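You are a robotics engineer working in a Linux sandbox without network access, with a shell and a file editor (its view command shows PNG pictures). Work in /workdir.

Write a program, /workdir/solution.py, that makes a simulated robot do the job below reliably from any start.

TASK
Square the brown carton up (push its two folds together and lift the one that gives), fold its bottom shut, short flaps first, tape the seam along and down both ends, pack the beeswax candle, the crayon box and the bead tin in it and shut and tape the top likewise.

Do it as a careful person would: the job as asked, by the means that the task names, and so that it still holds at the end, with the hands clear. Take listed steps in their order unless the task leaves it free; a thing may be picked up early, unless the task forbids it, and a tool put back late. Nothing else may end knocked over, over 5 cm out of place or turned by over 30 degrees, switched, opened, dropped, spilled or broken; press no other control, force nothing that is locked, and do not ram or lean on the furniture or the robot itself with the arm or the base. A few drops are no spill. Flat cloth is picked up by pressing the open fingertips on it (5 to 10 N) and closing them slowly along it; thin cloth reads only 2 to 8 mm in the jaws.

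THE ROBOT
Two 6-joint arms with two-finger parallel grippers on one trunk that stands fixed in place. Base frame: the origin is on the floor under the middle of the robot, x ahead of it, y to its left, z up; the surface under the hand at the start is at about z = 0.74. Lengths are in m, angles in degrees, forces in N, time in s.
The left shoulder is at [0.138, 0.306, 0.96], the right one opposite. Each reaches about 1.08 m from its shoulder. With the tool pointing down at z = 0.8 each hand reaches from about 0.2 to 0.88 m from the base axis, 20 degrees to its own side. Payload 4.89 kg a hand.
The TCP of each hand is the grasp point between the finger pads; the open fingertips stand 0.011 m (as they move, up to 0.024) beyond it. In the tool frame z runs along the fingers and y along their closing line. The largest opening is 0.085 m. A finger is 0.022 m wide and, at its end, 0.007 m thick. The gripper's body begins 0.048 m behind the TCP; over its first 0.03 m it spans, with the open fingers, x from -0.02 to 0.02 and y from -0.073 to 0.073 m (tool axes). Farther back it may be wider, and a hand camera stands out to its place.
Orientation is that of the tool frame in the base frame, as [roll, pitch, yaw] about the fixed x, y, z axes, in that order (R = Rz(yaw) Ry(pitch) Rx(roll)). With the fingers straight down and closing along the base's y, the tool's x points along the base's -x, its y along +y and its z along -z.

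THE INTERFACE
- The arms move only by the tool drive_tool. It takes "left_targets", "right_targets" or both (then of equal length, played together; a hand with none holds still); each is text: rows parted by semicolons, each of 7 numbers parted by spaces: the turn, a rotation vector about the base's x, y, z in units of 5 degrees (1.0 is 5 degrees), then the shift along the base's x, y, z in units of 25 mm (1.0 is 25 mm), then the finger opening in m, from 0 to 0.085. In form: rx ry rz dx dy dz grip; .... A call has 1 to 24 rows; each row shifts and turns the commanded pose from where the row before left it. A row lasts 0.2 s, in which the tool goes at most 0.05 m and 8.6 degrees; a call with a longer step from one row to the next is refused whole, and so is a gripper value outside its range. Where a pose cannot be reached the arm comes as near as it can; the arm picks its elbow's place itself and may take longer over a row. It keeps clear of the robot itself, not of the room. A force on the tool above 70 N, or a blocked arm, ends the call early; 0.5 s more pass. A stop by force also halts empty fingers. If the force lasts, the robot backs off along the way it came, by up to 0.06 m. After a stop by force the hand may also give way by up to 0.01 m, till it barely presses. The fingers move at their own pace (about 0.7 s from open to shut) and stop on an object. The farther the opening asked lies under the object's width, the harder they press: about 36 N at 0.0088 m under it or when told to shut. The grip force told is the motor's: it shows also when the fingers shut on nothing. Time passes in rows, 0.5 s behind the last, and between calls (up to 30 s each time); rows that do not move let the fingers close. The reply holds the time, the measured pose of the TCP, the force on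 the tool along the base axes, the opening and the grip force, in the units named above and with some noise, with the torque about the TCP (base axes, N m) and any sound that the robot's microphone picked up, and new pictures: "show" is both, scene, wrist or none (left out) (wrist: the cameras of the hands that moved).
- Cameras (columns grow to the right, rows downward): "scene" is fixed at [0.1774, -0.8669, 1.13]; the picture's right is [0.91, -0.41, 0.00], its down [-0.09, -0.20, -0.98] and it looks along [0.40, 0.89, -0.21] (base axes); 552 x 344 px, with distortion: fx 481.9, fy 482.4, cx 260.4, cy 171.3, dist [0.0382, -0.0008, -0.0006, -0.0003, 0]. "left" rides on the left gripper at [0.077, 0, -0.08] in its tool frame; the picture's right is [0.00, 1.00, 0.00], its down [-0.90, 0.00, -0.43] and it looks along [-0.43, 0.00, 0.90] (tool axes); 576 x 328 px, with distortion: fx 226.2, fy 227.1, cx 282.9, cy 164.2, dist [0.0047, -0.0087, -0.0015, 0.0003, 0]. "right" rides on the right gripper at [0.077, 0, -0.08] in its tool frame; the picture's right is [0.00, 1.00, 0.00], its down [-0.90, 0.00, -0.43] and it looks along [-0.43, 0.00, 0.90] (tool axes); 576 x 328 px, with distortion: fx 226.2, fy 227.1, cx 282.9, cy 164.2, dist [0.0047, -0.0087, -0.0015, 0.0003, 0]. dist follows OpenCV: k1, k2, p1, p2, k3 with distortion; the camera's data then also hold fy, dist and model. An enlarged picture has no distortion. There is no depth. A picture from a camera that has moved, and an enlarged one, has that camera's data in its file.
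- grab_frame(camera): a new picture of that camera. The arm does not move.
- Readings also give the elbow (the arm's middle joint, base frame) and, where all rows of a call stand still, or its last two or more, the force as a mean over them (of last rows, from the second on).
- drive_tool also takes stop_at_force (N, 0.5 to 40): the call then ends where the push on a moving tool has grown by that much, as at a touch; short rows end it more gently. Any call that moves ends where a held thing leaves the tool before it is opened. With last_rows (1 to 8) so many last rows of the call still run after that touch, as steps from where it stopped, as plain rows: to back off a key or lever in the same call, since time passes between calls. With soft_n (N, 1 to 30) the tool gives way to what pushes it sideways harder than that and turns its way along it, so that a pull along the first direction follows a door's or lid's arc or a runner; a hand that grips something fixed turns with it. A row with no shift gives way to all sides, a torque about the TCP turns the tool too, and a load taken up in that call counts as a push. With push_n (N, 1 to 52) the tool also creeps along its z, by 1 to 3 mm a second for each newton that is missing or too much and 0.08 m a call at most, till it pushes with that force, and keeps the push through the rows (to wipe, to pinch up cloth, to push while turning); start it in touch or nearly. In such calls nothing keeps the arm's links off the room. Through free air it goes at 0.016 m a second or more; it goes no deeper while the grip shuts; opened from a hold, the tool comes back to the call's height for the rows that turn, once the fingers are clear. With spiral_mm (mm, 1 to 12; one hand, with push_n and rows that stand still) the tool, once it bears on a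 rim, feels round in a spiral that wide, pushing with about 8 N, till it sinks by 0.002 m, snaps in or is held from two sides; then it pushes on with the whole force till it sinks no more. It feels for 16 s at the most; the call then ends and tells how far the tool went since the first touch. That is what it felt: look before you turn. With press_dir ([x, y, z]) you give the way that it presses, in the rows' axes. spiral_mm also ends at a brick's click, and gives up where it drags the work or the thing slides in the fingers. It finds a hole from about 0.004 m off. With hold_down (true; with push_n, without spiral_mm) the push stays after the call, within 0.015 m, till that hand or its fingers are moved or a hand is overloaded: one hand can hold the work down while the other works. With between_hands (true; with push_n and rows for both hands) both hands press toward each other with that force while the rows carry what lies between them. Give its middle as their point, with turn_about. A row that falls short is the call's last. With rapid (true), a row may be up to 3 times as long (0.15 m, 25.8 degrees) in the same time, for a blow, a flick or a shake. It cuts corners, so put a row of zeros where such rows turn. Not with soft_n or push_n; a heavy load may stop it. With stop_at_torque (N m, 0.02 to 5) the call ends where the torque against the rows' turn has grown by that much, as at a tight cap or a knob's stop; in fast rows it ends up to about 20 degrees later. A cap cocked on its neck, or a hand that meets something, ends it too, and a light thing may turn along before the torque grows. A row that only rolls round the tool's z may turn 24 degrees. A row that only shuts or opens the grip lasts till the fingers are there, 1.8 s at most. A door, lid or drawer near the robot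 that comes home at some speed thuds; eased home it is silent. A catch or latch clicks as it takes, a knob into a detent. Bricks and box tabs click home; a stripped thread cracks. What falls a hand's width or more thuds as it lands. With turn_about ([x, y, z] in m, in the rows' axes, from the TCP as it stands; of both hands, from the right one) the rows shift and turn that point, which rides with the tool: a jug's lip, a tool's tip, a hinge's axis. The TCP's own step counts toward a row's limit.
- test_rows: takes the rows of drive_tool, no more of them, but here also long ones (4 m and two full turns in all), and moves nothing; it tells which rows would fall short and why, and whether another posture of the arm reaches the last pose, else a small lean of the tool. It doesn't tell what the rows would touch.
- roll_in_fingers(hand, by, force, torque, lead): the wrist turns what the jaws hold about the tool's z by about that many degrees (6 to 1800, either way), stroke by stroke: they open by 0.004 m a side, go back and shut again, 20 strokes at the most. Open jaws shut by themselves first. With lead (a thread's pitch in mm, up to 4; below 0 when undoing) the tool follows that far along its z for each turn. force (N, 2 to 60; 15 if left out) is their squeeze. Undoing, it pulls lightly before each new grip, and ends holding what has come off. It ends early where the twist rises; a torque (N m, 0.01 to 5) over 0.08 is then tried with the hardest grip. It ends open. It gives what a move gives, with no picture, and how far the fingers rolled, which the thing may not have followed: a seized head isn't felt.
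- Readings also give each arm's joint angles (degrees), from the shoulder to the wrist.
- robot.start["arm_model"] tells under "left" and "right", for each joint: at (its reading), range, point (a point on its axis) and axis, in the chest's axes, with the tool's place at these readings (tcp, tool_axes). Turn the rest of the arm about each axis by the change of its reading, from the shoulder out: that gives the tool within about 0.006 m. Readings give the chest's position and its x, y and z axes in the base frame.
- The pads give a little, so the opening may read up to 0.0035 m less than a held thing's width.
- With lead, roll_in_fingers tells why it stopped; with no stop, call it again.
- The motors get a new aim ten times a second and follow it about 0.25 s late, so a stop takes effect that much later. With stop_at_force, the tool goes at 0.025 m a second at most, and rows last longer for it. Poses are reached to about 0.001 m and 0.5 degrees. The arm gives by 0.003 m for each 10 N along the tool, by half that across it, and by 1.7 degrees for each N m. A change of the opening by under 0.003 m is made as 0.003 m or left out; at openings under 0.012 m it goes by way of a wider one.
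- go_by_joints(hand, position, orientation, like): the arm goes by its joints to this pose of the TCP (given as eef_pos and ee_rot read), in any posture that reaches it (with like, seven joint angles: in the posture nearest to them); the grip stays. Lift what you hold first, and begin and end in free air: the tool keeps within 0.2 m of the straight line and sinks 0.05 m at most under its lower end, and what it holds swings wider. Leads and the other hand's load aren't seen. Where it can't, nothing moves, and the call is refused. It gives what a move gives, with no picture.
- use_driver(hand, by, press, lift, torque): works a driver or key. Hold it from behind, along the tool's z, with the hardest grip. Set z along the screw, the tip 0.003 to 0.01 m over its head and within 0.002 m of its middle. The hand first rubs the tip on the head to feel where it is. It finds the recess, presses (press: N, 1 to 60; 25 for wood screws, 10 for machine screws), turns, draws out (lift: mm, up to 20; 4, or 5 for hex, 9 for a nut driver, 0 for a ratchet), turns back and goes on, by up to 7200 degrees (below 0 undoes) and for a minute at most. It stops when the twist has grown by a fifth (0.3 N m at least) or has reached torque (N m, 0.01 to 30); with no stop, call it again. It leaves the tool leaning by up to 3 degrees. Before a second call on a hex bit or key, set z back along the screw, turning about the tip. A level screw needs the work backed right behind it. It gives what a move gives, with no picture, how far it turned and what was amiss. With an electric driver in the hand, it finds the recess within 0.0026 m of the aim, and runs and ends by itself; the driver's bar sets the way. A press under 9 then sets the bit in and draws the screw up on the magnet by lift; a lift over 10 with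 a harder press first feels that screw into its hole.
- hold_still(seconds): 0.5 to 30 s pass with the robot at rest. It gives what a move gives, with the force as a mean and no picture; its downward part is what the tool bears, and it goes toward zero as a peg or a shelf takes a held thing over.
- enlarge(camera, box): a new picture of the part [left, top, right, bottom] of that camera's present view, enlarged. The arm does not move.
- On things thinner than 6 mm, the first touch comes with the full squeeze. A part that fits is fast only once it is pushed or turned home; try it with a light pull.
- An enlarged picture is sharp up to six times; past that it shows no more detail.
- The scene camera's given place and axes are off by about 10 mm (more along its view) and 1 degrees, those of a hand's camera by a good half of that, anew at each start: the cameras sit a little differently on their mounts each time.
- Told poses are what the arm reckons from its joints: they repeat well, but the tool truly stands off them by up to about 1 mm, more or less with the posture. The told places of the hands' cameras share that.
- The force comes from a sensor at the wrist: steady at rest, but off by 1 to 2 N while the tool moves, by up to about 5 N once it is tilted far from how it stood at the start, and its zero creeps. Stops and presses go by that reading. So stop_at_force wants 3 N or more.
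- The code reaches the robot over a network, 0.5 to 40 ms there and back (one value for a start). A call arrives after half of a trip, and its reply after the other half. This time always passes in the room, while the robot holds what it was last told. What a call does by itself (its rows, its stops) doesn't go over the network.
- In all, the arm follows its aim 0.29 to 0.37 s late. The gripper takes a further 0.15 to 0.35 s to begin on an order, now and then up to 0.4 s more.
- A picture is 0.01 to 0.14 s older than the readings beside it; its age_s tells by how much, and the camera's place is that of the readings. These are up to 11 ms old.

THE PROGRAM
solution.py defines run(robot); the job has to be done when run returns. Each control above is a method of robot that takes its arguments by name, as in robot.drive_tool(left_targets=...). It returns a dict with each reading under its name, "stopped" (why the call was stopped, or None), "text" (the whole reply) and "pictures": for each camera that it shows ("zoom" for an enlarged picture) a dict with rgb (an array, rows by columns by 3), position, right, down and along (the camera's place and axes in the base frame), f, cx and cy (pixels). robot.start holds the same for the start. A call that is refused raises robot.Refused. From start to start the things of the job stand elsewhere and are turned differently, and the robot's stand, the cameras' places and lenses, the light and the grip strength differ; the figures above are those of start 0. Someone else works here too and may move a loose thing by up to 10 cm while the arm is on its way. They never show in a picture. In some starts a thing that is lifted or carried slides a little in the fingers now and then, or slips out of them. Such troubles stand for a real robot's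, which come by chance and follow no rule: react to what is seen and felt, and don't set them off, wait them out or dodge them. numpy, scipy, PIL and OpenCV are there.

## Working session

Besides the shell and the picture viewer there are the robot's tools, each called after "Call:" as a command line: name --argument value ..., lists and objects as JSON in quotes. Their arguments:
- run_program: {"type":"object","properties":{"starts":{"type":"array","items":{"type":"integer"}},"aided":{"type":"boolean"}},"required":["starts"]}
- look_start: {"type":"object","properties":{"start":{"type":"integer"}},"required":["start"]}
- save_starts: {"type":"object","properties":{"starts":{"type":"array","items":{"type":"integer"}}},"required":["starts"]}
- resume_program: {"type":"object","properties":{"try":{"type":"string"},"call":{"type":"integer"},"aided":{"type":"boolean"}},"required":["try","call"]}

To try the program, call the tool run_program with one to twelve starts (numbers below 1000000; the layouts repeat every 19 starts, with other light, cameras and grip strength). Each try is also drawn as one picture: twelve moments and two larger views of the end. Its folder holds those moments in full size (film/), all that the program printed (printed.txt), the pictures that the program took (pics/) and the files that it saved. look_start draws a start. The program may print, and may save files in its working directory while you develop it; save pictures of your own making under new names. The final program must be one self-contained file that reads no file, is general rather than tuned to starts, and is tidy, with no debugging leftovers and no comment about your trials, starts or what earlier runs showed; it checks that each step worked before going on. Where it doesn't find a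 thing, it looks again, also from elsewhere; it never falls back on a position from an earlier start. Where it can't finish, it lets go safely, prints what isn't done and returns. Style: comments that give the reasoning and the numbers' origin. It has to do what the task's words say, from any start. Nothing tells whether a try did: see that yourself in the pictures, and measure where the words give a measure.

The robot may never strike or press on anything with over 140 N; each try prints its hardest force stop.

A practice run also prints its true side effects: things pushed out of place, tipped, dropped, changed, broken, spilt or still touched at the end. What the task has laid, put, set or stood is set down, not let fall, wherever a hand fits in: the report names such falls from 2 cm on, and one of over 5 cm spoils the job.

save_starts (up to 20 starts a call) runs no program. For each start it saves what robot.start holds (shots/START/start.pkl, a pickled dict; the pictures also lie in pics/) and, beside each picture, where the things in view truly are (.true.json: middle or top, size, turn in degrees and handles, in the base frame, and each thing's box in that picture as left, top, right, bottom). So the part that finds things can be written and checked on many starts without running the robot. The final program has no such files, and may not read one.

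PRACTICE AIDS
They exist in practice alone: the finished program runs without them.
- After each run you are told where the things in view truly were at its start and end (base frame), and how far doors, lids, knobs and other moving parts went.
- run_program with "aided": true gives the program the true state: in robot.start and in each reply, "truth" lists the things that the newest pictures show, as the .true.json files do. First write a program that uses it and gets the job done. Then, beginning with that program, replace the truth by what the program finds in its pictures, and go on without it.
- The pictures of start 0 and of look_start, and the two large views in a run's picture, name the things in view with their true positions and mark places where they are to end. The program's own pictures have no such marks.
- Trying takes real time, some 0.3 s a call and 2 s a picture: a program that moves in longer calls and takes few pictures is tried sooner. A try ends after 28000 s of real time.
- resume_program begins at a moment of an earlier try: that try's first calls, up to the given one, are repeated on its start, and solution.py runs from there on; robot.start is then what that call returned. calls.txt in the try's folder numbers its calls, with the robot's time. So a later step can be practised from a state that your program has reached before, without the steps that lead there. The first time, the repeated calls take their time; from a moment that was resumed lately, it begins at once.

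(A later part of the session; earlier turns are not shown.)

```bash
cd /workdir && cat src/g_poses.py src/h_strokes.py
```

```text
# ---------------------------------------------------------------- where the hands go
# Poses are (position, orientation, opening) in the carton's frame: x along the seam and away from
# the robot, y to the left, z from the table top.


def on(frame, pose):
    """A pose, or a list of them, taken from a frame (x, y, heading) to the base frame."""
    if isinstance(pose, list):
        return [on(frame, p) for p in pose]
    return placed(frame, pose[0]), turn(Z, frame[2]) @ pose[1], pose[2]


def shifted(pose, by):
    return pose[0] + by, pose[1], pose[2]


def fingertips(point, R, opening):
    """The pose that puts the middle between the fingertips at a point."""
    return np.asarray(point, float) - tip(opening) * R[:, 2], R, opening


def at_fold(hand, angle, squeeze, lap=0.003, lean=0.0):
    """A hand's two fingers against a fold of the carton, which rests on its lowest hinge at y = 0.

    The wall from that hinge to the fold (0.22 on the left, 0.15 on the right) has risen by angle.
    The fingers stand squeeze too close, and reach down past the fold by lap.
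    """
    side = SIDE[hand]
    wall = 0.22 if hand == 'left' else 0.15
    R = leaning(-side * Y, lean)
    point = np.array([0, side * wall * cos(angle), 0.0035 + wall * sin(angle)])
    point += (0.0123 - squeeze) * R[:, 0] + lap * R[:, 2]      # half a finger's width and half the board
    if angle > 45:                          # a steep wall meets the leaning fingers' tips before their sides
        point += side * Y * max(lap, 0) * sin(max(lean + angle - 90, 0))
    point[2] = max(point[2], 0.0005 + 0.011 * sin(lean))
    return fingertips(point, R, 0.05)


def at_wall(hand, height, slope, gap):
    """A hand's two fingers on the middle of a long wall; slope turns both hands about the line between them."""
    inward, along = -SIDE[hand] * Y, sin(slope) * X - cos(slope) * Z
    R = tool(cos(40) * inward + sin(40) * along, sin(40) * inward - cos(40) * along)
    return fingertips(height * Z - (0.0785 + gap) * inward - 0.011 * R[:, 0], R, 0.07)


def on_flap(hinge, inward, angle, radius, R, opening, off=0.0):
    """Fingertips on the outside of a flap that has been folded inward by angle, radius from its hinge."""
    normal = sin(angle) * Z - cos(angle) * inward
    off += 0.0015 + 0.011 * abs(normal @ R[:, 0]) + 0.007 * abs(normal @ R[:, 1]) / (2 if opening else 1)    # half a board, half a finger
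    return fingertips(hinge + radius * (sin(angle) * inward + cos(angle) * Z) + off * normal, R, opening)


def on_far_flap(rim, angle, off=0.0):
    """The right hand, wide open along the seam: its far finger folds the far short flap."""
    pose = on_flap(np.array([HALF_LENGTH, -0.018, rim - 0.004]), -X, angle, np.interp(angle, (0, 90), (0.06, 0.066)),
                   leaning(Y, 0), 0.085, off)
    return shifted(pose, -0.046 * X)


def on_near_flap(rim, angle, off=0.0, turned=0.0):
    return on_flap(np.array([-HALF_LENGTH, -0.012, rim - 0.004]), X, angle, np.interp(angle, (0, 90), (0.06, 0.04)),
                   leaning(level(turned), np.interp(angle, (0, 90), (20, 40))), 0.0, off)


def on_long_flap(hand, rim, angle, lean, off=0.0, turned=0.0):
    side = SIDE[hand]
    return on_flap(np.array([0, side * HALF_WIDTH, rim]), -side * Y, angle, np.interp(angle, (0, 90), (0.062, 0.048)),
                   leaning(level(-side * (90 - turned)), lean), 0.0, off)


# The gun is held by its handle close to the roll, with the fingers slanted towards its nose.
GRIP, ROLLER = np.array([-0.052, -0.0175, 0]), np.array([0.141, -0.048, 0])


def at_gun(lean):
    """The hand at the handle of the lying gun, in the gun's frame."""
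    return GRIP + 0.029 * Z, leaning(X, lean), 0.05


def at_butt(nose_down, lean, camera=1, side=1):
    """The hand at the end of the handle, in the gun's frame, with the gun raised about its nose.

    camera is -1 with the camera on the nose's side, and side is -1 for a gun that lies flipped.
    The light grip lets the gun swing between the pads.
    """
    point = 0.153 * X - 0.018 * side * Y + turn(Y, nose_down) @ [-0.288, 0, 0.028]
    return point, leaning(camera * X, camera * lean), 0.018


def at_goods(lean, off=0.0):
    """The hand at one of the goods, in its frame; the fingertips stay 7 mm over what it stands on."""
    return np.array([off, 0, 0.028]), leaning(X, lean), 0.075


def gun_axes(dive):
    """The gun standing over the seam with its nose pointing away, and down by dive."""
    nose = cos(dive) * X - sin(dive) * Z
    return np.column_stack([nose, np.cross(-Y, nose), -Y])


def with_roller(point, dive, hold):
    """The right hand's pose that puts the roller's middle at a point; hold is the tool's pose in the gun's frame."""
    axes = gun_axes(dive)
    return point + axes @ (hold[0] - ROLLER), axes @ hold[1], 0.0


def on_seam(x, z, facing, dive, hold, force):
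    """The roller pressed on the carton at (x, z), where its face looks away from the robot (0), up (90) or back (180).

    Arm and grip give 0.4 mm a newton along the gun, and 1.5 mm across it.
    """
    normal, lever = cos(facing) * X + sin(facing) * Z, unit(gun_axes(dive) @ (ROLLER - hold[0]))
    give = 0.0015 * normal - 0.0011 * lever * (lever @ normal)
    return with_roller(np.array([x, 0, z]) + 0.012 * normal - force * give, dive, hold)


def on_both_flaps(top, lean):
    """The left hand with a finger on each long flap, at the near end."""
    return fingertips([-0.08, 0, top + 0.011 * sin(lean)], leaning(X, lean), 0.07)


def beside_seam(top, towards):
    """The left hand, shut, on the left long flap and clear of the gun's track."""
    return fingertips([0.06, 0.025, top + 0.011 * sin(45)], leaning(level(towards), 45), 0.0)


# ---------------------------------------------------------------- the strokes of each step
# A stroke is (speed in m a row, poses of the left hand, poses of the right hand); a hand with no
# poses holds still. Each step has a few variants, so that an arm near its limits can take another.

def pairs(speed, poses):
    return speed, [left for left, _ in poses], [right for _, right in poses]


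def folds(left, right, squeeze, lap=0.003, leans=(0, 0)):
    return at_fold('left', left, squeeze, lap, leans[0]), at_fold('right', right, squeeze, lap, leans[1])


def squaring(lean):
    """From the right angle on: past it, and down on the short wall, with the carton's middle at y = 0.

    The creases spring back by 47 degrees, so the walls are bent on to their stop at about 137.
    """
    def stroke(*rows):
        return pairs(0.01, [[shifted(pose, 0.075 * Y) for pose in folds(left, right, squeeze, lap, leans)]
                            for left, right, squeeze, lap, *leans in rows])
    return [stroke((45, 45, 0.002, 0.01, 0, 0), (55, 55, 0.002, 0.01, 4, 2), (64, 64, 0.002, 0.01, 8, 6),
                   (68.5, 68.5, 0.002, 0.01, 13, 11)),
            stroke((60, 60, 0.002, 0.01, 6, 6), (50, 48, 0.002, 0.01, 0, 6), (60, 36, 0.002, 0.01, lean / 3, 10),
                   (70, 24, 0.002, 0.01, 0.6 * lean, 18), (80, 12, 0.002, 0.01, lean, 26),
                   (86, 5, 0.001, 0.01, lean, 30), (90, 0, 0, 0.01, lean, 32)),
            stroke((90, 0, -0.02, 0, lean, 32), (90, 0, -0.03, -0.07, lean, 32))]


def walls(height, slope, gap):
    return [at_wall(hand, height, slope, gap) for hand in HANDS]


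def rolling(before, after, slope, lean=0.0):
    """Clamp the carton by its long walls and turn its near side up; before and after are its middle's heights.

    A carton that leans to the left is pushed upright first, as it would jam between the hands.
    3 mm too close on either side is about 10 N. It is carried 12 mm above where its lowest edge would touch.
    """
    def beside(height, left, right):
        return at_wall('left', height, slope, left), at_wall('right', height, slope, right)

    return [pairs(0.045, [beside(before + 0.1, 0.05 + 0.22 * sin(lean), 0.05), beside(before, 0.025 + 0.15 * sin(lean), 0.025)]),
            pairs(0.006, [beside(before, 0.002, 0.008), walls(before, slope, -0.003)]),
            pairs(0.015, [walls(before * cos(a) + after * sin(a) + 0.012, slope - a, -0.003) for a in np.arange(0, 91, 7.5)]),
            pairs(0.004, [walls(after, slope - 90, -0.003)]),
            pairs(0.006, [walls(after, slope - 90, 0.025)]),
            pairs(0.045, [walls(after + 0.15, slope - 90, 0.05)])]


def creasing(rim, variant):
    """Fold the short flaps, then the long ones over them.

    Both short flaps are pushed at once, as one alone would skew the carton. They spring back half way,
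    so the right hand's open fingers hold both down till the left long flap lies well over them:
    a push on a flap that is still steep would throw the light carton aside.
    """
    near_turn, left_turn, right_turn = variant

    def near(angle, off=0.0):
        return on_near_flap(rim, angle, off, near_turn)

    def left(angle, lean, off=0.0):
        return on_long_flap('left', rim, angle, lean, off, left_turn)

    def right(angle, off=0.0):
        return on_long_flap('right', rim, angle, 35, off, right_turn)

    return [(0.045, [shifted(near(0, 0.03), 0.05 * Z), near(0, 0.015)],
             [shifted(on_far_flap(rim, 0, 0.015), 0.05 * Z), on_far_flap(rim, 0, 0.015)]),
            pairs(0.012, [(near(a), on_far_flap(rim, b)) for a, b in (
                (0, 0), (12, 12), (27, 25), (48, 40), (66, 52), (82, 64), (94, 76), (102, 88), (105, 98))]),
            (0.02, [shifted(near(105), by) for by in ([-0.015, 0, 0.022], [-0.055, 0.01, 0.03])], []),
            (0.045, [(np.array([-0.15, 0.15, rim + 0.11]), leaning(unit(X - Y), 25), 0.0),
                     shifted(left(0, 55, 0.02), 0.02 * Z), left(0, 55, 0.02)], []),
            (0.01, [left(a, 55) for a in (0, 10, 20, 35, 55, 68)] + [left(78, 50)], []),
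            (0.03, [], [shifted(on_far_flap(rim, 98), 0.12 * Z), shifted(right(0, 0.02), 0.07 * Z), right(0, 0.02)]),
            (0.012, [left(84, 42), left(90, 35), left(90, 35, -0.004)], []),
            (0.012, [], [right(a) for a in (0, 10, 20, 35, 55, 70, 82, 90)] + [right(90, -0.004)]),
            (0.015, [left(90, 35, 0.09)], [right(90, 0.09)])]


def ends(strokes):
    """Both hands' poses at the start and at the end of each stroke."""
    ways = {hand: [] for hand in HANDS}
    for _, *poses in strokes:
        for hand, way in zip(HANDS, poses):
            way = way or ways[hand][-1:]
            ways[hand] += [way[0], way[-1]]
    return ways


SLOPES = (45, 60, 30, 75)
CREASINGS = ((0, 0, 0), (-35, 30, 0), (0, 0, 30), (-35, 30, 30))

USUAL_HOLD = GRIP, leaning(X, 41)
TAPINGS = (list(itertools.product((100, 90), (40, 60))), list(itertools.product((25, 38), (-90, -60))))


def taping_ends(rim, part, variant, hold):
    top = rim + 0.0045
    if part == 0:
        dive, lean = variant
        left = on_both_flaps(top, lean)
        places = (0.135, -0.055, dive), (0.12, 0, 85), (0.05, 0.012, 60)
    else:
        dive, towards = variant
        left = beside_seam(top, towards)
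        places = (-0.02, 0.012, 50), (-0.12, 0.012, dive), (-0.128, -0.055, dive)
    load = [(*(np.array(c) - hold[0]) @ hold[1], r) for c, r in (((0.036, 0.011, 0), 0.053), ((-0.14, -0.0175, 0), 0.02))]
    return dict(left=[left] * 3, right=[with_roller(np.array([x, 0, top + z]), a, hold) for x, z, a in places], load=load)


# Where the goods go along the carton, the fingers' lean there, and how far off its middle each is held.
# The leans keep the gripper's camera and body off the end flaps; the goods stand 8 mm apart.
SLOTS = {CANDLE: (0.078, 20, 0.0), CRAYONS: (-0.06, -15, 0.03), TIN: (0.0165, 0, 0.0)}
CARRY = 0.235      # the height at which they are carried: 2 cm clear of the open flaps
```

```bash
cd /workdir && sed -n 1,300p src/i_job.py
```

```text
# ---------------------------------------------------------------- handling

class Worker:
    """What the steps of the job are made of: strokes in a frame, presses, picking up and setting down."""
    HIGH = 0.3      # the hands travel this high over the table: the carton stands up to 0.252

    def __init__(self, robot):
        self.arms = Arms(robot)
        self.eyes = Eyes(robot, self.arms)
        self.room = self.site = self.gun_home = None
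        self.places, self.lies = {}, {thing: thing for thing in LIES}
        self.carton, self.state, self.shape = None, 'flat', None
        self.packed = []

    def easiest(self, frame, variants, ways):
        """The first variant of a step that the arms take with ease, or else the easiest."""
        return max(variants, key=lambda variant: min(1, *self.room.ease(frame, **ways(variant))))

    def play(self, frame, strokes, rest=0):
        for speed, *poses in strokes:
            self.arms.move(speed, rest=rest, **{hand: on(frame, way) for hand, way in zip(HANDS, poses) if way})

    def come_to(self, frame, stroke):
        """Take both hands through free air to where a stroke begins."""
        self.arms.travel(**{hand: on(frame, way[0]) for hand, way in zip(HANDS, stroke[1:]) if way})

    def park(self, *hands):
        """Take hands well aside from the site."""
        sides = {hand: level(heading(self.site - BASE[hand]) + 50 * SIDE[hand]) for hand in hands}
        self.arms.travel(**{hand: (BASE[hand] + 0.47 * out + 0.15 * Z, leaning(out, 0), 0.085) for hand, out in sides.items()})

    def idle(self):
        """The force readings while nothing is touched; the sensors' zero creeps and changes with the tilt."""
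        return {hand: self.arms.force(hand) for hand in HANDS}

    def push(self, hand, idle, direction):
        return (idle[hand] - self.arms.force(hand)) @ direction

    def check_squeeze(self, frame, idle, low, high):
        """Make sure that both hands press on what lies between them, and not too hard."""
        pushes = [self.push(hand, idle, -side * level(frame[2] + 90)) for hand, side in SIDE.items()]
        log('squeeze', pushes)
        if not low < min(pushes) <= max(pushes) < high:
            raise Failed('the carton does not lie between the hands as it should')

    def bear(self, force, first, idle, direction, **poses):
        """Make hands push in a direction with this force.

        poses[hand](f) is the pose that would push with f if all stood exactly where it was seen.
        Returns the f that it really takes for each hand.
        """
        told = dict.fromkeys(poses, first)
        for _ in range(8):
            self.arms.move(0.004, rest=2, **{hand: poses[hand](told[hand]) for hand in poses})
            missing = {hand: force - self.push(hand, idle, direction) for hand in poses}
            log('bear', force, told, missing)
            told = {hand: told[hand] + np.clip(missing[hand], -10, 10) for hand in poses}
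            if all(abs(m) < 0.7 + 0.1 * force for m in missing.values()):
                return told
        raise Failed('a hand does not meet the carton where it was seen')

    def above(self, pose, height=HIGH):
        return shifted(pose, (TABLE + height - pose[0][2]) * Z)

    def locate(self, thing, hand, near):
        self.lies[thing], self.places[thing] = self.eyes.locate(thing, hand, np.r_[near[:2], self.places[thing][2:]])

    def grip(self, thing, hand, grasp, opening):
        """Grip a thing; grasp(place) is the hand's pose for it. It is measured again from close by.

        If it is not where it was, or is missed, it is sought anew for the next attempt.
        """
        def short_of(pose, by):
            return pose[0] + by * Z - 0.4 * by * pose[1][:, 2], pose[1], pose[2]

        known, lie = self.places[thing], self.lies[thing]
        hover = (*short_of(grasp(known), 0.065)[:2], 0.085)
        self.arms.travel(**{hand: self.above(hover)})
        self.arms.move(0.035, **{hand: hover})
        place, there = self.eyes.measure([self.eyes.look(hand)], lie, known)
        if there:
            self.places[thing], goal = place, grasp(place)
            self.arms.move(0.02, **{hand: short_of(goal, 0.04)})
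            if not self.arms.move(0.005, **{hand: goal}, stop_at_force=6):
                self.arms.set_opening(hand, opening)
                log('gripped', thing.name, self.arms.width(hand))
                if abs(self.arms.width(hand) - lie.width) < 0.004:
                    self.arms.loads[hand] = thing, self.arms.aim[hand]
                    return
                self.arms.set_opening(hand, goal[2])
            self.arms.move(0.02, **{hand: short_of(goal, 0.065)})
        self.arms.rise(hand, self.HIGH)
        self.locate(thing, hand, known)
        raise Failed(f'the {thing.name} is not where it was seen')

    def lower(self, hand, goal, opening):
        """Let the hand down till what it holds rests, and let go.

        A thing that has slid in the fingers rests a little sooner; one that rests much sooner is on something else.
        """
        weight = 6 if self.arms.loads[hand][0] is GUN else 3
        touched = self.arms.move(0.005, stop_at_force=weight, **{hand: shifted(goal, -0.012 * Z)})
        log('lowered', touched, self.arms.pose(hand)[0] - goal[0])
        if not touched or self.arms.pose(hand)[0][2] > goal[0][2] + 0.024:
            raise Failed('a thing does not come to rest where it should')
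        del self.arms.loads[hand]
        self.arms.set_opening(hand, opening)

    def set_down(self, hand, goal, height=HIGH):
        """Put what a hand holds on the open table; goal is the hand's pose when it lies there."""
        thing = self.arms.loads[hand][0]
        self.arms.travel(**{hand: self.above(goal, height)})
        self.arms.move(0.03, **{hand: shifted(goal, 0.035 * Z)})
        self.lower(hand, goal, self.lies[thing].width + 0.025)
        self.arms.move(0.02, **{hand: shifted(self.arms.aim[hand], 0.03 * Z - 0.04 * goal[1][:, 2])})
        self.arms.rise(hand, self.HIGH)

    def recover(self):
        """After a mishap: draw the hands back, put back what they hold and find what they have lost."""
        lost = {hand: (self.arms.loads.pop(hand)[0], self.arms.pose(hand)[0])
                for hand in list(self.arms.loads) if not self.arms.holds(hand)}
        free = [hand for hand in HANDS if hand not in self.arms.loads and hand not in lost]
        with contextlib.suppress(OutOfReach):
            if free:
                self.arms.move(0.015, **{hand: shifted(self.arms.aim[hand], -0.04 * self.arms.aim[hand][1][:, 2]) for hand in free})
        for hand in HANDS:
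            with contextlib.suppress(OutOfReach):
                self.arms.rise(hand, self.HIGH)
        for hand in [*self.arms.loads, *lost]:
            self.park(*(h for h in HANDS if h != hand))
            if hand in lost:
                self.locate(lost[hand][0], hand, lost[hand][1])
            else:
                self.set_down(hand, self.arms.loads[hand][1])


# ---------------------------------------------------------------- the job

class Job(Worker):

    # -- choosing the place to work

    def look_around(self):
        views, self.places = self.eyes.survey()
        self.room = Room(views, self.places[FLAT], self.places[GUN])
        self.site = self.carton = self.choose_site()

    def choose_site(self):
        """The carton's place and heading at which the hardest of all steps is easiest."""
        sites = box(np.arange(-0.2, 0.21, 0.01), np.arange(-0.2, 0.21, 0.02), range(-50, 31, 10)) + self.places[FLAT] * [1, 1, 0]
        feet = all_placed(sites, FOOT)
        ease = np.minimum(self.room.lookup(self.room.to_edge, feet) / 0.02, self.room.gaps(feet) / 0.03).min(axis=1)
        sites, ease = sites[ease > 0.45], np.minimum(ease[ease > 0.45], 1.6)
        steps = [[taping_ends(rim, part, v, USUAL_HOLD) for v in variants] for rim in RIM.values() for part, variants in enumerate(TAPINGS)]
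        steps += [[ends(rolling(*heights, slope)) for slope in SLOPES] for heights in ((0.1135, 0.0555), (0.12, 0.12))]
        steps += [[ends(squaring(lean)) for lean in (0, 30)]]
        steps += [[ends(creasing(rim, variant)) for variant in CREASINGS] for rim in RIM.values()]
        for variants in steps:
            ease = np.minimum(ease, np.max([self.room.ease(sites, **ways) for ways in variants], axis=0))
            keep = ease >= min(0.2, ease.max() - 0.6)
            sites, ease = sites[keep], ease[keep]
        log('site ease', ease.max(), len(sites), sites[np.argmax(ease - np.abs(sites[:, 2]) / 50)])
        return sites[np.argmax(ease - np.abs(sites[:, 2]) / 50)]

    # -- squaring

    def find_flat(self):
        """Measure the flat carton; returns its frame, with x along its folds."""
        near = self.places[FLAT]
        for distance, lean in ((0.43, 22), (0.55, 10)):
            views = self.eyes.look_aslant(near + [0, 0, 90], 0, distance, lean)
            rough = search(views, FLAT, near, 0.2, near[2] + np.arange(-45, 46, 5))[0]
            place, there = self.eyes.measure(views, FLAT, rough)
            log('flat', place)
            if there:
                self.places[FLAT] = place
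                return place + [0, 0, 90]
        raise Failed('the flat carton is not to be seen')

    def place_for_flat(self, here):
        """Where the flat carton has to lie so that the fingers get at both folds; None if it lies well."""
        frames = np.r_[[here], self.site + box(np.arange(-0.08, 0.121, 0.01), np.arange(-0.12, 0.121, 0.005), range(-25, 26, 5))]
        first, *later = (all_placed(here + share * (frames - here), FLAT_OUTLINE @ turn(Z, 90)) for share in (0, 0.33, 0.66, 1))
        keep = self.room.gaps(np.concatenate(later, axis=1)).min(axis=1) >= min(self.room.gaps(first).min(), 0.005) - 0.001
        keep &= self.room.lookup(self.room.to_edge, later[-1]).min(axis=1) > -0.05
        frames = np.r_[[here], frames[keep]]
        _, left, right = pairs(0, [[shifted(pose, -0.035 * Y) for pose in folds(angle, 0, -0.004)] for angle in (0, 25)])
        ease = self.room.ease(frames, left=left, right=right)
        ease[0] -= max(abs(here[2] - self.site[2]) - 25, 0) / 5       # in the air it is turned by 30 degrees at most
        far = sum(np.linalg.norm((frames - end) * [1, 1, 0.002], axis=1) for end in (here, self.site))
        best = np.argmax(np.minimum(ease, 1.2) - 2 * far)
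        log('drag', here, frames[best], ease[0], ease[best])
        return frames[best] if ease[0] < 0.5 and ease[best] > ease[0] + 0.2 else None

    def drag(self, here, goal):
        """Slide the flat carton with a shut hand pressed on either half of it."""
        def hands(variant, height):
            x, y, lean = variant
            return {hand: [fingertips([x, y * side, height], leaning(level(-55 * side), lean), 0.0)] for hand, side in SIDE.items()}

        def pressing(hand, frame):          # the carton is 11 mm thick there, and the arm gives 0.4 mm a newton
            return lambda force: on(frame, hands(variant, 0.0125 - 0.0004 * force)[hand][0])

        variant = self.easiest([here, goal], list(itertools.product((0, -0.04), (0.14, 0.11), (15, 45))), lambda v: hands(v, 0.011))
        self.come_to(here, (0, *hands(variant, 0.1).values()))
        self.play(here, [(0.045, *hands(variant, 0.03).values())], rest=2)
        told = self.bear(6, 3, self.idle(), -Z, **{hand: pressing(hand, here) for hand in HANDS})
        self.arms.move(0.008, 2, **{hand: [pressing(hand, f)(told[hand]) for f in np.linspace(here, goal, 9)] for hand in HANDS})
        self.places[FLAT] = goal - [0, 0, 90]
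        self.play(goal, [(0.02, *hands(variant, 0.1).values())])

    def square(self):
        """Push the two folds together, lift the left one, which gives, and bend the walls past the right angle."""
        here = self.find_flat()
        for _ in range(3):
            goal = self.place_for_flat(here)
            if goal is None:
                break
            self.drag(here, goal)
            here = self.find_flat()
        # The hinge between the two lower walls lies 0.035 right of the middle; it ends 0.075 left of the site.
        start, end = here - 0.035 * level(here[2] + 90), self.site + 0.075 * level(self.site[2] + 90)
        down = pairs(0.04, [[shifted(p, rise * Z) for p in folds(0, 0, -0.007)] for rise in (0.12, 0.02)])
        self.come_to(start, down)
        self.eyes.measure([self.eyes.look(hand) for hand in HANDS], FLAT, self.places[FLAT])
        self.play(start, [down, pairs(0.01, [folds(0, 0, -0.007)])], rest=2)
        idle = self.idle()
        self.play(start, [pairs(0.004, [folds(0, 0, 0.0085)])], rest=2)
        self.check_squeeze(start, idle, 10, 35)
        self.play(start, [pairs(0.01, [folds(angle, 0, squeeze) for angle, squeeze in (
            (1, 0.0085), (2, 0.0085), (3, 0.0085), (4, 0.008), (6, 0.008), (10, 0.007), (15, 0.006), (20, 0.005))])], rest=2)
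        self.check_squeeze(start, idle, 5, 30)
        rows = [on(start + (end - start) * share, list(folds(*row))) for share, *row in (
            (0, 25, 5, 0.004), (0.1, 27, 15, 0.003, 0.005), (0.3, 29.5, 24, 0.0025, 0.007), (0.5, 32, 32, 0.002, 0.008),
            (0.7, 35, 35, 0.002, 0.009), (0.9, 38, 38, 0.002, 0.01), (1, 45, 45, 0.002, 0.01))]
        self.arms.move(0.012, left=[row[0] for row in rows], right=[row[1] for row in rows])
        self.play(self.site, squaring(self.easiest(self.site, (0, 30), lambda lean: ends(squaring(lean)))))
        self.carton = self.site - 0.015 * level(self.site[2] + 90)

    # -- the squared carton

    def fit_carton(self, views, state):
        """The numbers of a state's model in these views, and the share of its outline that they confirm."""
        model, _, shape, spread = STATES[state]
        expected = np.r_[self.carton, shape]
        found, confirmed, _ = max((fit(views, model, start, [0.015, 0.015, 5, *spread])
                                   for start in (expected, sweep(views, model, expected, 0.12))), key=lambda f: f[1])
        log('carton', state, found, confirmed)
        return found, confirmed * np.all(np.abs(found[3:] - shape) < 4 * np.array(spread))

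    def carton_is(self, goal):
        """Measure the carton, and tell whether it has reached this state or is still as it was."""
        for distance, lean in ((0.43, 22), (0.55, 10)):
            views = self.eyes.look_aslant(self.carton, STATES[goal][1], distance, lean)
            fits = {state: self.fit_carton(views, state) for state in {goal, self.state} - {'flat'}}
            state = max(fits, key=lambda state: fits[state][1])
            if fits[state][1] > 0.5:
                self.state, self.carton, self.shape = state, fits[state][0][:3], fits[state][0][3:]
                return state == goal
        if self.state != 'flat':
            raise Failed('the carton does not stand as it should')
        return False

    def approach(self, stroke):
        self.come_to(self.carton, stroke)
        self.fit_carton([self.eyes.look(hand) for hand in HANDS], self.state)

    def roll_over(self, before, after):
        lean = self.shape[0] if self.state == 'squared' else 0
        slope = self.easiest([self.carton, self.site], SLOPES, lambda slope: ends(rolling(before, after, slope, lean)))
        come, squeeze, roll, *leave = rolling(before, after, slope, lean)
        log('slope', slope)
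        self.approach(come)
        self.play(self.carton, [come], rest=2)
        idle = self.idle()
        self.play(self.carton, [squeeze], rest=2)
        self.check_squeeze(self.carton, idle, 4, 18)
        frames = np.linspace(self.carton, self.site, len(roll[1]))
        self.arms.move(roll[0], **{hand: list(map(on, frames, way)) for hand, way in zip(HANDS, roll[1:])})
        self.carton = self.site
        self.play(self.site, leave)

    def fold(self, end):
        *strokes, leave = creasing(RIM[end], self.easiest(self.carton, CREASINGS, lambda v: ends(creasing(RIM[end], v))))
        self.approach(strokes[0])
        self.play(self.carton, strokes)
        pressed = self.idle()
        self.play(self.carton, [leave], rest=2)
        log('folded', [pressed[hand] - self.arms.force(hand) for hand in HANDS])

    # -- the tape gun

    @staticmethod
    def with_gun(place, hold):
        """The right hand's pose when the gun that it holds lies at this place."""
        return on(place, (hold[0] + 0.029 * Z, hold[1], 0.0))

    def gun_is_ready(self):
```

```bash
cd /workdir && sed -n 301,560p src/i_job.py
```

```text
        return self.lies[GUN] is GUN and slack('right', *self.with_gun(self.places[GUN], USUAL_HOLD)[:2]) > 6

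    def place_for_gun(self):
        """The place nearest to the gun's own at which the slanted hand reaches its handle."""
        moves = box(*[np.arange(-0.15, 0.151, 0.01)] * 2, range(-40, 41, 5))
        places = self.places[GUN] + moves
        body = all_placed(places, np.concatenate(GUN_BODY)[::3])
        hands = [self.with_gun(place, USUAL_HOLD) for place in places]
        spare = slack('right', np.array([h[0] for h in hands]), np.array([h[1] for h in hands]))
        free = np.minimum(self.room.gaps(body), np.linalg.norm((body - self.site)[..., :2], axis=2) - 0.16).min(axis=1)
        good = (spare > 12) & (free > 0.01) & (self.room.lookup(self.room.to_edge, body).min(axis=1) > -0.03)
        return places[np.argmax(good - np.linalg.norm(moves * [1, 1, 0.002], axis=1))]

    def lay_gun_home(self):
        """Take the gun by the end of its handle, however it lies, and lay it at its place with the plate down.

        Held there it hangs about 35 degrees from the plumb line, where the pads' friction keeps it.
        Leaning the hand one way and then the other swings it over to its other side.
        """
        side, home = 1 if self.lies[GUN] is GUN else -1, self.gun_home
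        camera = max((1, -1), key=lambda c: min(slack('right', *on(self.places[GUN], at_butt(0, 0, c * side))[:2]),
                                                slack('right', *on(home, at_butt(0, 0, c))[:2]), 30))
        self.grip(GUN, 'right', lambda place: (*on(place, at_butt(0, 0, camera * side, side))[:2], 0.05), 0.018)
        self.arms.move(0.015, right=[on(self.places[GUN], at_butt(angle, 0, camera * side, side)) for angle in range(0, 61, 10)])
        self.arms.rise('right', 0.37)
        probe('hanging')
        spot = BASE['right'] + 0.5 * level(heading(home - BASE['right'])) + (TABLE + 0.37 - BASE['right'][2]) * Z
        for lean in (0, -40, 35) if side < 0 else ():
            self.arms.travel(right=(spot, *on(home, at_butt(0, lean, camera))[1:]))
            probe('swung')
        self.arms.travel(right=self.above(on(home, at_butt(65, 20, camera)), 0.35))
        self.arms.move(0.012, right=[on(home, shifted(at_butt(angle, angle * 0.3, camera), 0.0004 * angle * X)) for angle in range(65, 0, -10)])
        probe('laid')
        self.lower('right', on(home, at_butt(0, 0, camera)), 0.05)
        self.lies[GUN], self.places[GUN] = GUN, home
        self.arms.rise('right', self.HIGH)
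        self.locate(GUN, 'right', home)

    def take_gun(self):
        self.room.mark_gun(None)
        if self.gun_home is None:
            self.gun_home = self.places[GUN] if self.gun_is_ready() else self.place_for_gun()
        if not self.gun_is_ready():
            self.lay_gun_home()
        self.grip(GUN, 'right', lambda place: on(place, at_gun(35)), 0.0)
        self.arms.loads['right'] = GUN, self.with_gun(self.gun_home, USUAL_HOLD)
        self.arms.rise('right', 0.06, 0.008)
        self.arms.rise('right', self.HIGH)

    def put_gun_back(self):
        if 'right' in self.arms.loads:
            self.set_down('right', self.arms.loads['right'][1])
            self.places[GUN] = self.gun_home
        else:
            self.lay_gun_home()

    def gun_is_back(self):
        self.locate(GUN, 'right', self.places[GUN])
        self.room.mark_gun(self.places[GUN])
        off = self.places[GUN] - self.gun_home
        return self.lies[GUN] is GUN and np.hypot(*off[:2]) < 0.03 and abs(wrap(off[2])) < 15

    # -- taping

    def lay_tape(self, end, hold):
        frame, top, arms = self.carton, RIM[end] + 0.0045, self.arms
        (far_dive, lean), (near_dive, towards) = (
            self.easiest(frame, variants, lambda v: taping_ends(RIM[end], part, v, hold)) for part, variants in enumerate(TAPINGS))
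        away = level(frame[2])

        def seam(x, z, facing, dive, force):
            return on(frame, on_seam(x, top + z, facing, dive, hold, force))

        def roller(x, z, dive, y=0.0):
            return on(frame, with_roller(np.array([x, y, top + z]), dive, hold))

        def pressing(pose):
            return lambda force: on(frame, shifted(pose, -0.00065 * force * Z))

        flaps, side = on_both_flaps(top, lean), beside_seam(top, towards)
        arms.travel(left=on(frame, shifted(flaps, 0.11 * Z)))
        arms.move(0.03, rest=2, left=on(frame, shifted(flaps, 0.065 * Z)))
        idle = self.idle()
        arms.move(0.01, rest=2, left=pressing(flaps)(16))
        log('flaps pressed', self.push('left', idle, -Z), far_dive, lean, near_dive, towards)
        arms.travel(right=roller(0.135, 0.06, 75))
        probe('hover', 'right')
        arms.move(0.015, rest=2, right=[roller(0.14, 0.02, far_dive), roller(0.138, -0.06, far_dive)])
        probe('beside')
        idle = self.idle()
        force = self.bear(5, 3, idle, -away, right=lambda f: seam(0.114, -0.06, 0, far_dive, f))['right']
        arms.move(0.005, 3, right=[seam(0.114, -0.03, 0, far_dive, force), seam(0.114, -0.007, 0, far_dive - 5, force)])
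        log('far wall', self.push('right', idle, -away))
        arms.move(0.005, 3, right=[seam(0.114, -0.006, 25, far_dive - 10, 4), seam(0.112, -0.004, 50, 78, 4),
                                   seam(0.109, -0.001, 70, 69, 5), seam(0.104, 0, 90, 60, 6)])
        force = self.bear(6, 6, idle, -Z, right=lambda f: seam(0.104, 0, 90, 60, f))['right']
        arms.move(0.006, rest=2, right=seam(0.045, 0, 90, 60, force))
        log('on top', self.push('right', idle, -Z))
        arms.move(0.015, left=[on(frame, shifted(flaps, 0.012 * Z)), on(frame, shifted(flaps, 0.05 * Z - 0.04 * X)),
                               on(frame, shifted(flaps, 0.07 * Z - 0.04 * X + 0.14 * Y))])
        arms.travel(left=on(frame, shifted(side, 0.05 * Z + 0.1 * Y)))
        arms.move(0.006, right=seam(-0.02, 0, 90, 50, force))
        arms.move(0.02, rest=2, left=on(frame, shifted(side, 0.02 * Z)))
        self.bear(13, 10, self.idle(), -Z, left=pressing(side))
        force = self.bear(6, force, idle, -Z, right=lambda f: seam(-0.03, 0, 90, 48, f))['right']
        arms.move(0.006, rest=2, right=[seam(-0.06, 0, 90, 42, force), seam(-0.104, 0, 90, near_dive + 4, force)])
        log('top end', self.push('right', idle, -Z))
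        arms.move(0.005, rest=2, right=[roller(x, z, near_dive) for x, z in ((-0.114, 0.012), (-0.124, 0.007), (-0.132, -0.002), (-0.134, -0.009))])
        idle = self.idle()
        force = self.bear(6, 8, idle, away, right=lambda f: seam(-0.114, -0.009, 180, near_dive, f))['right']
        for z in (-0.03, -0.06):
            arms.move(0.005, right=seam(-0.114, z, 180, near_dive, force))
            force = self.bear(6, force, idle, away, right=lambda f: seam(-0.114, z, 180, near_dive, f))['right']
        probe('near')
        arms.move(0.012, right=[roller(-0.15, -0.06, near_dive), roller(-0.18, -0.05, 50, -0.04), roller(-0.17, 0.0, 55, -0.12)])
        arms.move(0.015, left=on(frame, shifted(side, 0.06 * Z)), right=roller(-0.12, 0.06, 50, -0.16))

    def tape(self, end):
        if 'right' not in self.arms.loads:
            self.take_gun()
        log('STEP gun')
        probe('lifted', 'right')
        self.carton_is(self.state)
        self.lay_tape(end, USUAL_HOLD)

    def is_taped(self, end):
        if not self.carton_is(end + ' shut'):
            return False
        near_end = placed(self.carton, -0.07 * X)
        self.arms.travel(left=self.eyes.viewpoint('left', near_end, RIM[end] - 0.02, 0.33, self.carton[2] - 35, 30))
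        self.eyes.look('left')
        log('tape view', self.carton)
        return True

    # -- packing

    def gaps_around(self, thing):
        """A function that tells how far points are from the leaflet, the carton's walls and the other goods."""
        def gaps(points):
            def from_box(place, half, top):
                local = np.abs((points - placed(place, 0 * Z)) @ turn(Z, place[2]))[..., :2] - half
                beside = np.linalg.norm(np.maximum(local, 0), axis=-1) + np.minimum(local.max(axis=-1), 0)
                return np.hypot(beside, np.maximum(points[..., 2] - TABLE - top, 0))

            others = [from_box(self.places[other], (0.0425, 0.025) if other is CRAYONS else (0.023, 0.023), 0.043)
                      for other in GOODS if other is not thing]
            return np.min([self.room.gaps(points, -0.1), from_box(self.carton, (0.112, 0.077), 0.178), *others], axis=0)
        return gaps

    def grasp_ease(self, thing, hand, frames, lean, off):
        way = [shifted(at_goods(lean, off), height * Z) for height in (0.004, 0.1, 0.2)]
        return self.room.ease(frames, gaps=self.gaps_around(thing), **{hand: way})

    def best_grasp(self, thing, hands, leans, off):
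        """The first way to take one of the goods that is easy, or else the easiest: (ease, hand, lean, turn)."""
        turns = np.array((0, 180) if len(self.lies[thing].headings) > 1 else range(-180, 180, 10))
        options = []
        for lean, hand in itertools.product(leans, hands):
            ease = self.grasp_ease(thing, hand, self.places[thing][:3] + turns[:, None] * Z, lean, off)
            options.append((ease.max(), hand, lean, turns[ease.argmax()]))
        log('grasp', thing.name, options)
        return max(options, key=lambda option: min(option[0], 0.5))

    def take(self, thing, hand, lean, turned, off, height):
        def grasp(place):
            return on(place[:3] + turned * Z, shifted(at_goods(lean, off), BOARD * (place[3] > BOARD / 3) * Z))

        self.park(*(h for h in HANDS if h != hand))
        self.grip(thing, hand, grasp, self.lies[thing].width - 0.006)
        self.arms.rise(hand, height)

    def packing_hands(self, thing):
        x, lean, off = SLOTS[thing]
        way = [shifted(at_goods(lean, off), x * X + height * Z) for height in (0, 0.2)]
        ease = {hand: self.room.ease(self.carton, **{hand: way})[0] for hand in HANDS}
        return [hand for hand in HANDS if ease[hand] >= min(0.5, max(ease.values()))]

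    def bring_near(self, thing):
        """Fetch a thing that can't be taken as it has to be for packing, and set it down where it can."""
        _, hand, lean, turned = self.best_grasp(thing, HANDS, (0, 20, 30, 40, 48), 0)
        spots = self.carton + box(*[np.arange(-0.3, 0.31, 0.02)] * 2, range(-100, 101, 20))
        local = np.abs((spots - self.carton) @ turn(Z, self.carton[2]))[:, :2]
        spots = spots[((local - [0.114, 0.0785]).max(axis=1) > 0.07) & (self.room.lookup(self.room.to_things, spots) > 0.06)
                      & (self.room.lookup(self.room.to_edge, spots) > 0.05)]
        ease = np.minimum(self.grasp_ease(thing, hand, spots, lean, 0), np.max(
            [self.grasp_ease(thing, h, spots, *SLOTS[thing][1:]) for h in self.packing_hands(thing)], axis=0))
        spot = spots[np.argmax(np.minimum(ease, 0.8) - np.linalg.norm((spots - self.places[thing][:3])[:, :2], axis=1))]
        log('bring near', thing.name, hand, lean, spot, ease.max())
        self.take(thing, hand, lean, turned, 0, CARRY)
        self.set_down(hand, (*on(spot, at_goods(lean))[:2], self.arms.aim[hand][2]), CARRY)
        self.places[thing] = np.r_[spot, 0]

    def pack(self, thing):
        x, lean, off = SLOTS[thing]
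        if self.best_grasp(thing, self.packing_hands(thing), (lean,), off)[0] < 0.1:
            self.bring_near(thing)
        _, hand, _, turned = self.best_grasp(thing, self.packing_hands(thing), (lean,), off)
        self.take(thing, hand, lean, turned, off, CARRY)
        width = self.lies[thing].width

        def at(x, height, opening=width - 0.006):
            return (*on(self.carton, shifted(at_goods(lean, off), x * X + height * Z))[:2], opening)

        entry = x - 0.015 * np.sign(x) * (abs(x) > 0.03)
        self.arms.travel(**{hand: self.above(at(entry, 0), CARRY)})
        self.arms.move(0.025, **{hand: [at(entry, 0.07), at(x, 0.05)]}, rest=1)
        self.lower(hand, at(x, 0.0075), width + 0.008)
        self.arms.move(0.02, **{hand: [at(x, 0.05, width + 0.008), at(entry, 0.07, width + 0.008)]})
        self.arms.rise(hand, self.HIGH)
        self.places[thing] = np.r_[self.carton + x * level(self.carton[2]), 0.0075]
        self.packed.append(thing)

    def is_packed(self, thing):
        if thing not in self.packed:
            return not self.carton_is('top open')
        hand = self.packing_hands(thing)[0]
        self.arms.travel(**{hand: self.eyes.viewpoint(hand, self.carton, 0.05, 0.42, self.carton[2])})
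        self.eyes.measure([self.eyes.look(hand)], self.lies[thing], self.places[thing])
        return self.carton_is('top open')

    # -- the whole job

    def steps(self):
        """Each step's name, what is done, and the check that it has worked."""
        def closing(end):
            return [(f'fold the {end}', partial(self.fold, end), partial(self.carton_is, end + ' folded')),
                    (f'tape the {end}', partial(self.tape, end), partial(self.is_taped, end)),
                    (f'put the gun back after taping the {end}', self.put_gun_back, self.gun_is_back)]

        def rolled(name, before, after, state):
            return name, partial(self.roll_over, before, after), partial(self.carton_is, state)

        return [('find the things', self.look_around, lambda: self.site is not None),
                ('square the carton', self.square, partial(self.carton_is, 'squared')),
                rolled('stand it bottom up', 0.1135, 0.126, 'bottom open'), *closing('bottom'),
                rolled('turn it on its end', 0.126, 0.1135, 'on its end'), rolled('stand it upright', 0.1135, 0.0555, 'top open'),
                *[(f'pack the {thing.name}', partial(self.pack, thing), partial(self.is_packed, thing)) for thing in GOODS],
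                *closing('top')]

    def do(self, name, action, worked):
        for _ in range(5):
            try:
                action()
            except Failed as mishap:
                log('MISHAP', name, mishap)
                self.recover()
            if worked():
                return
        raise Failed('five attempts have failed')
```

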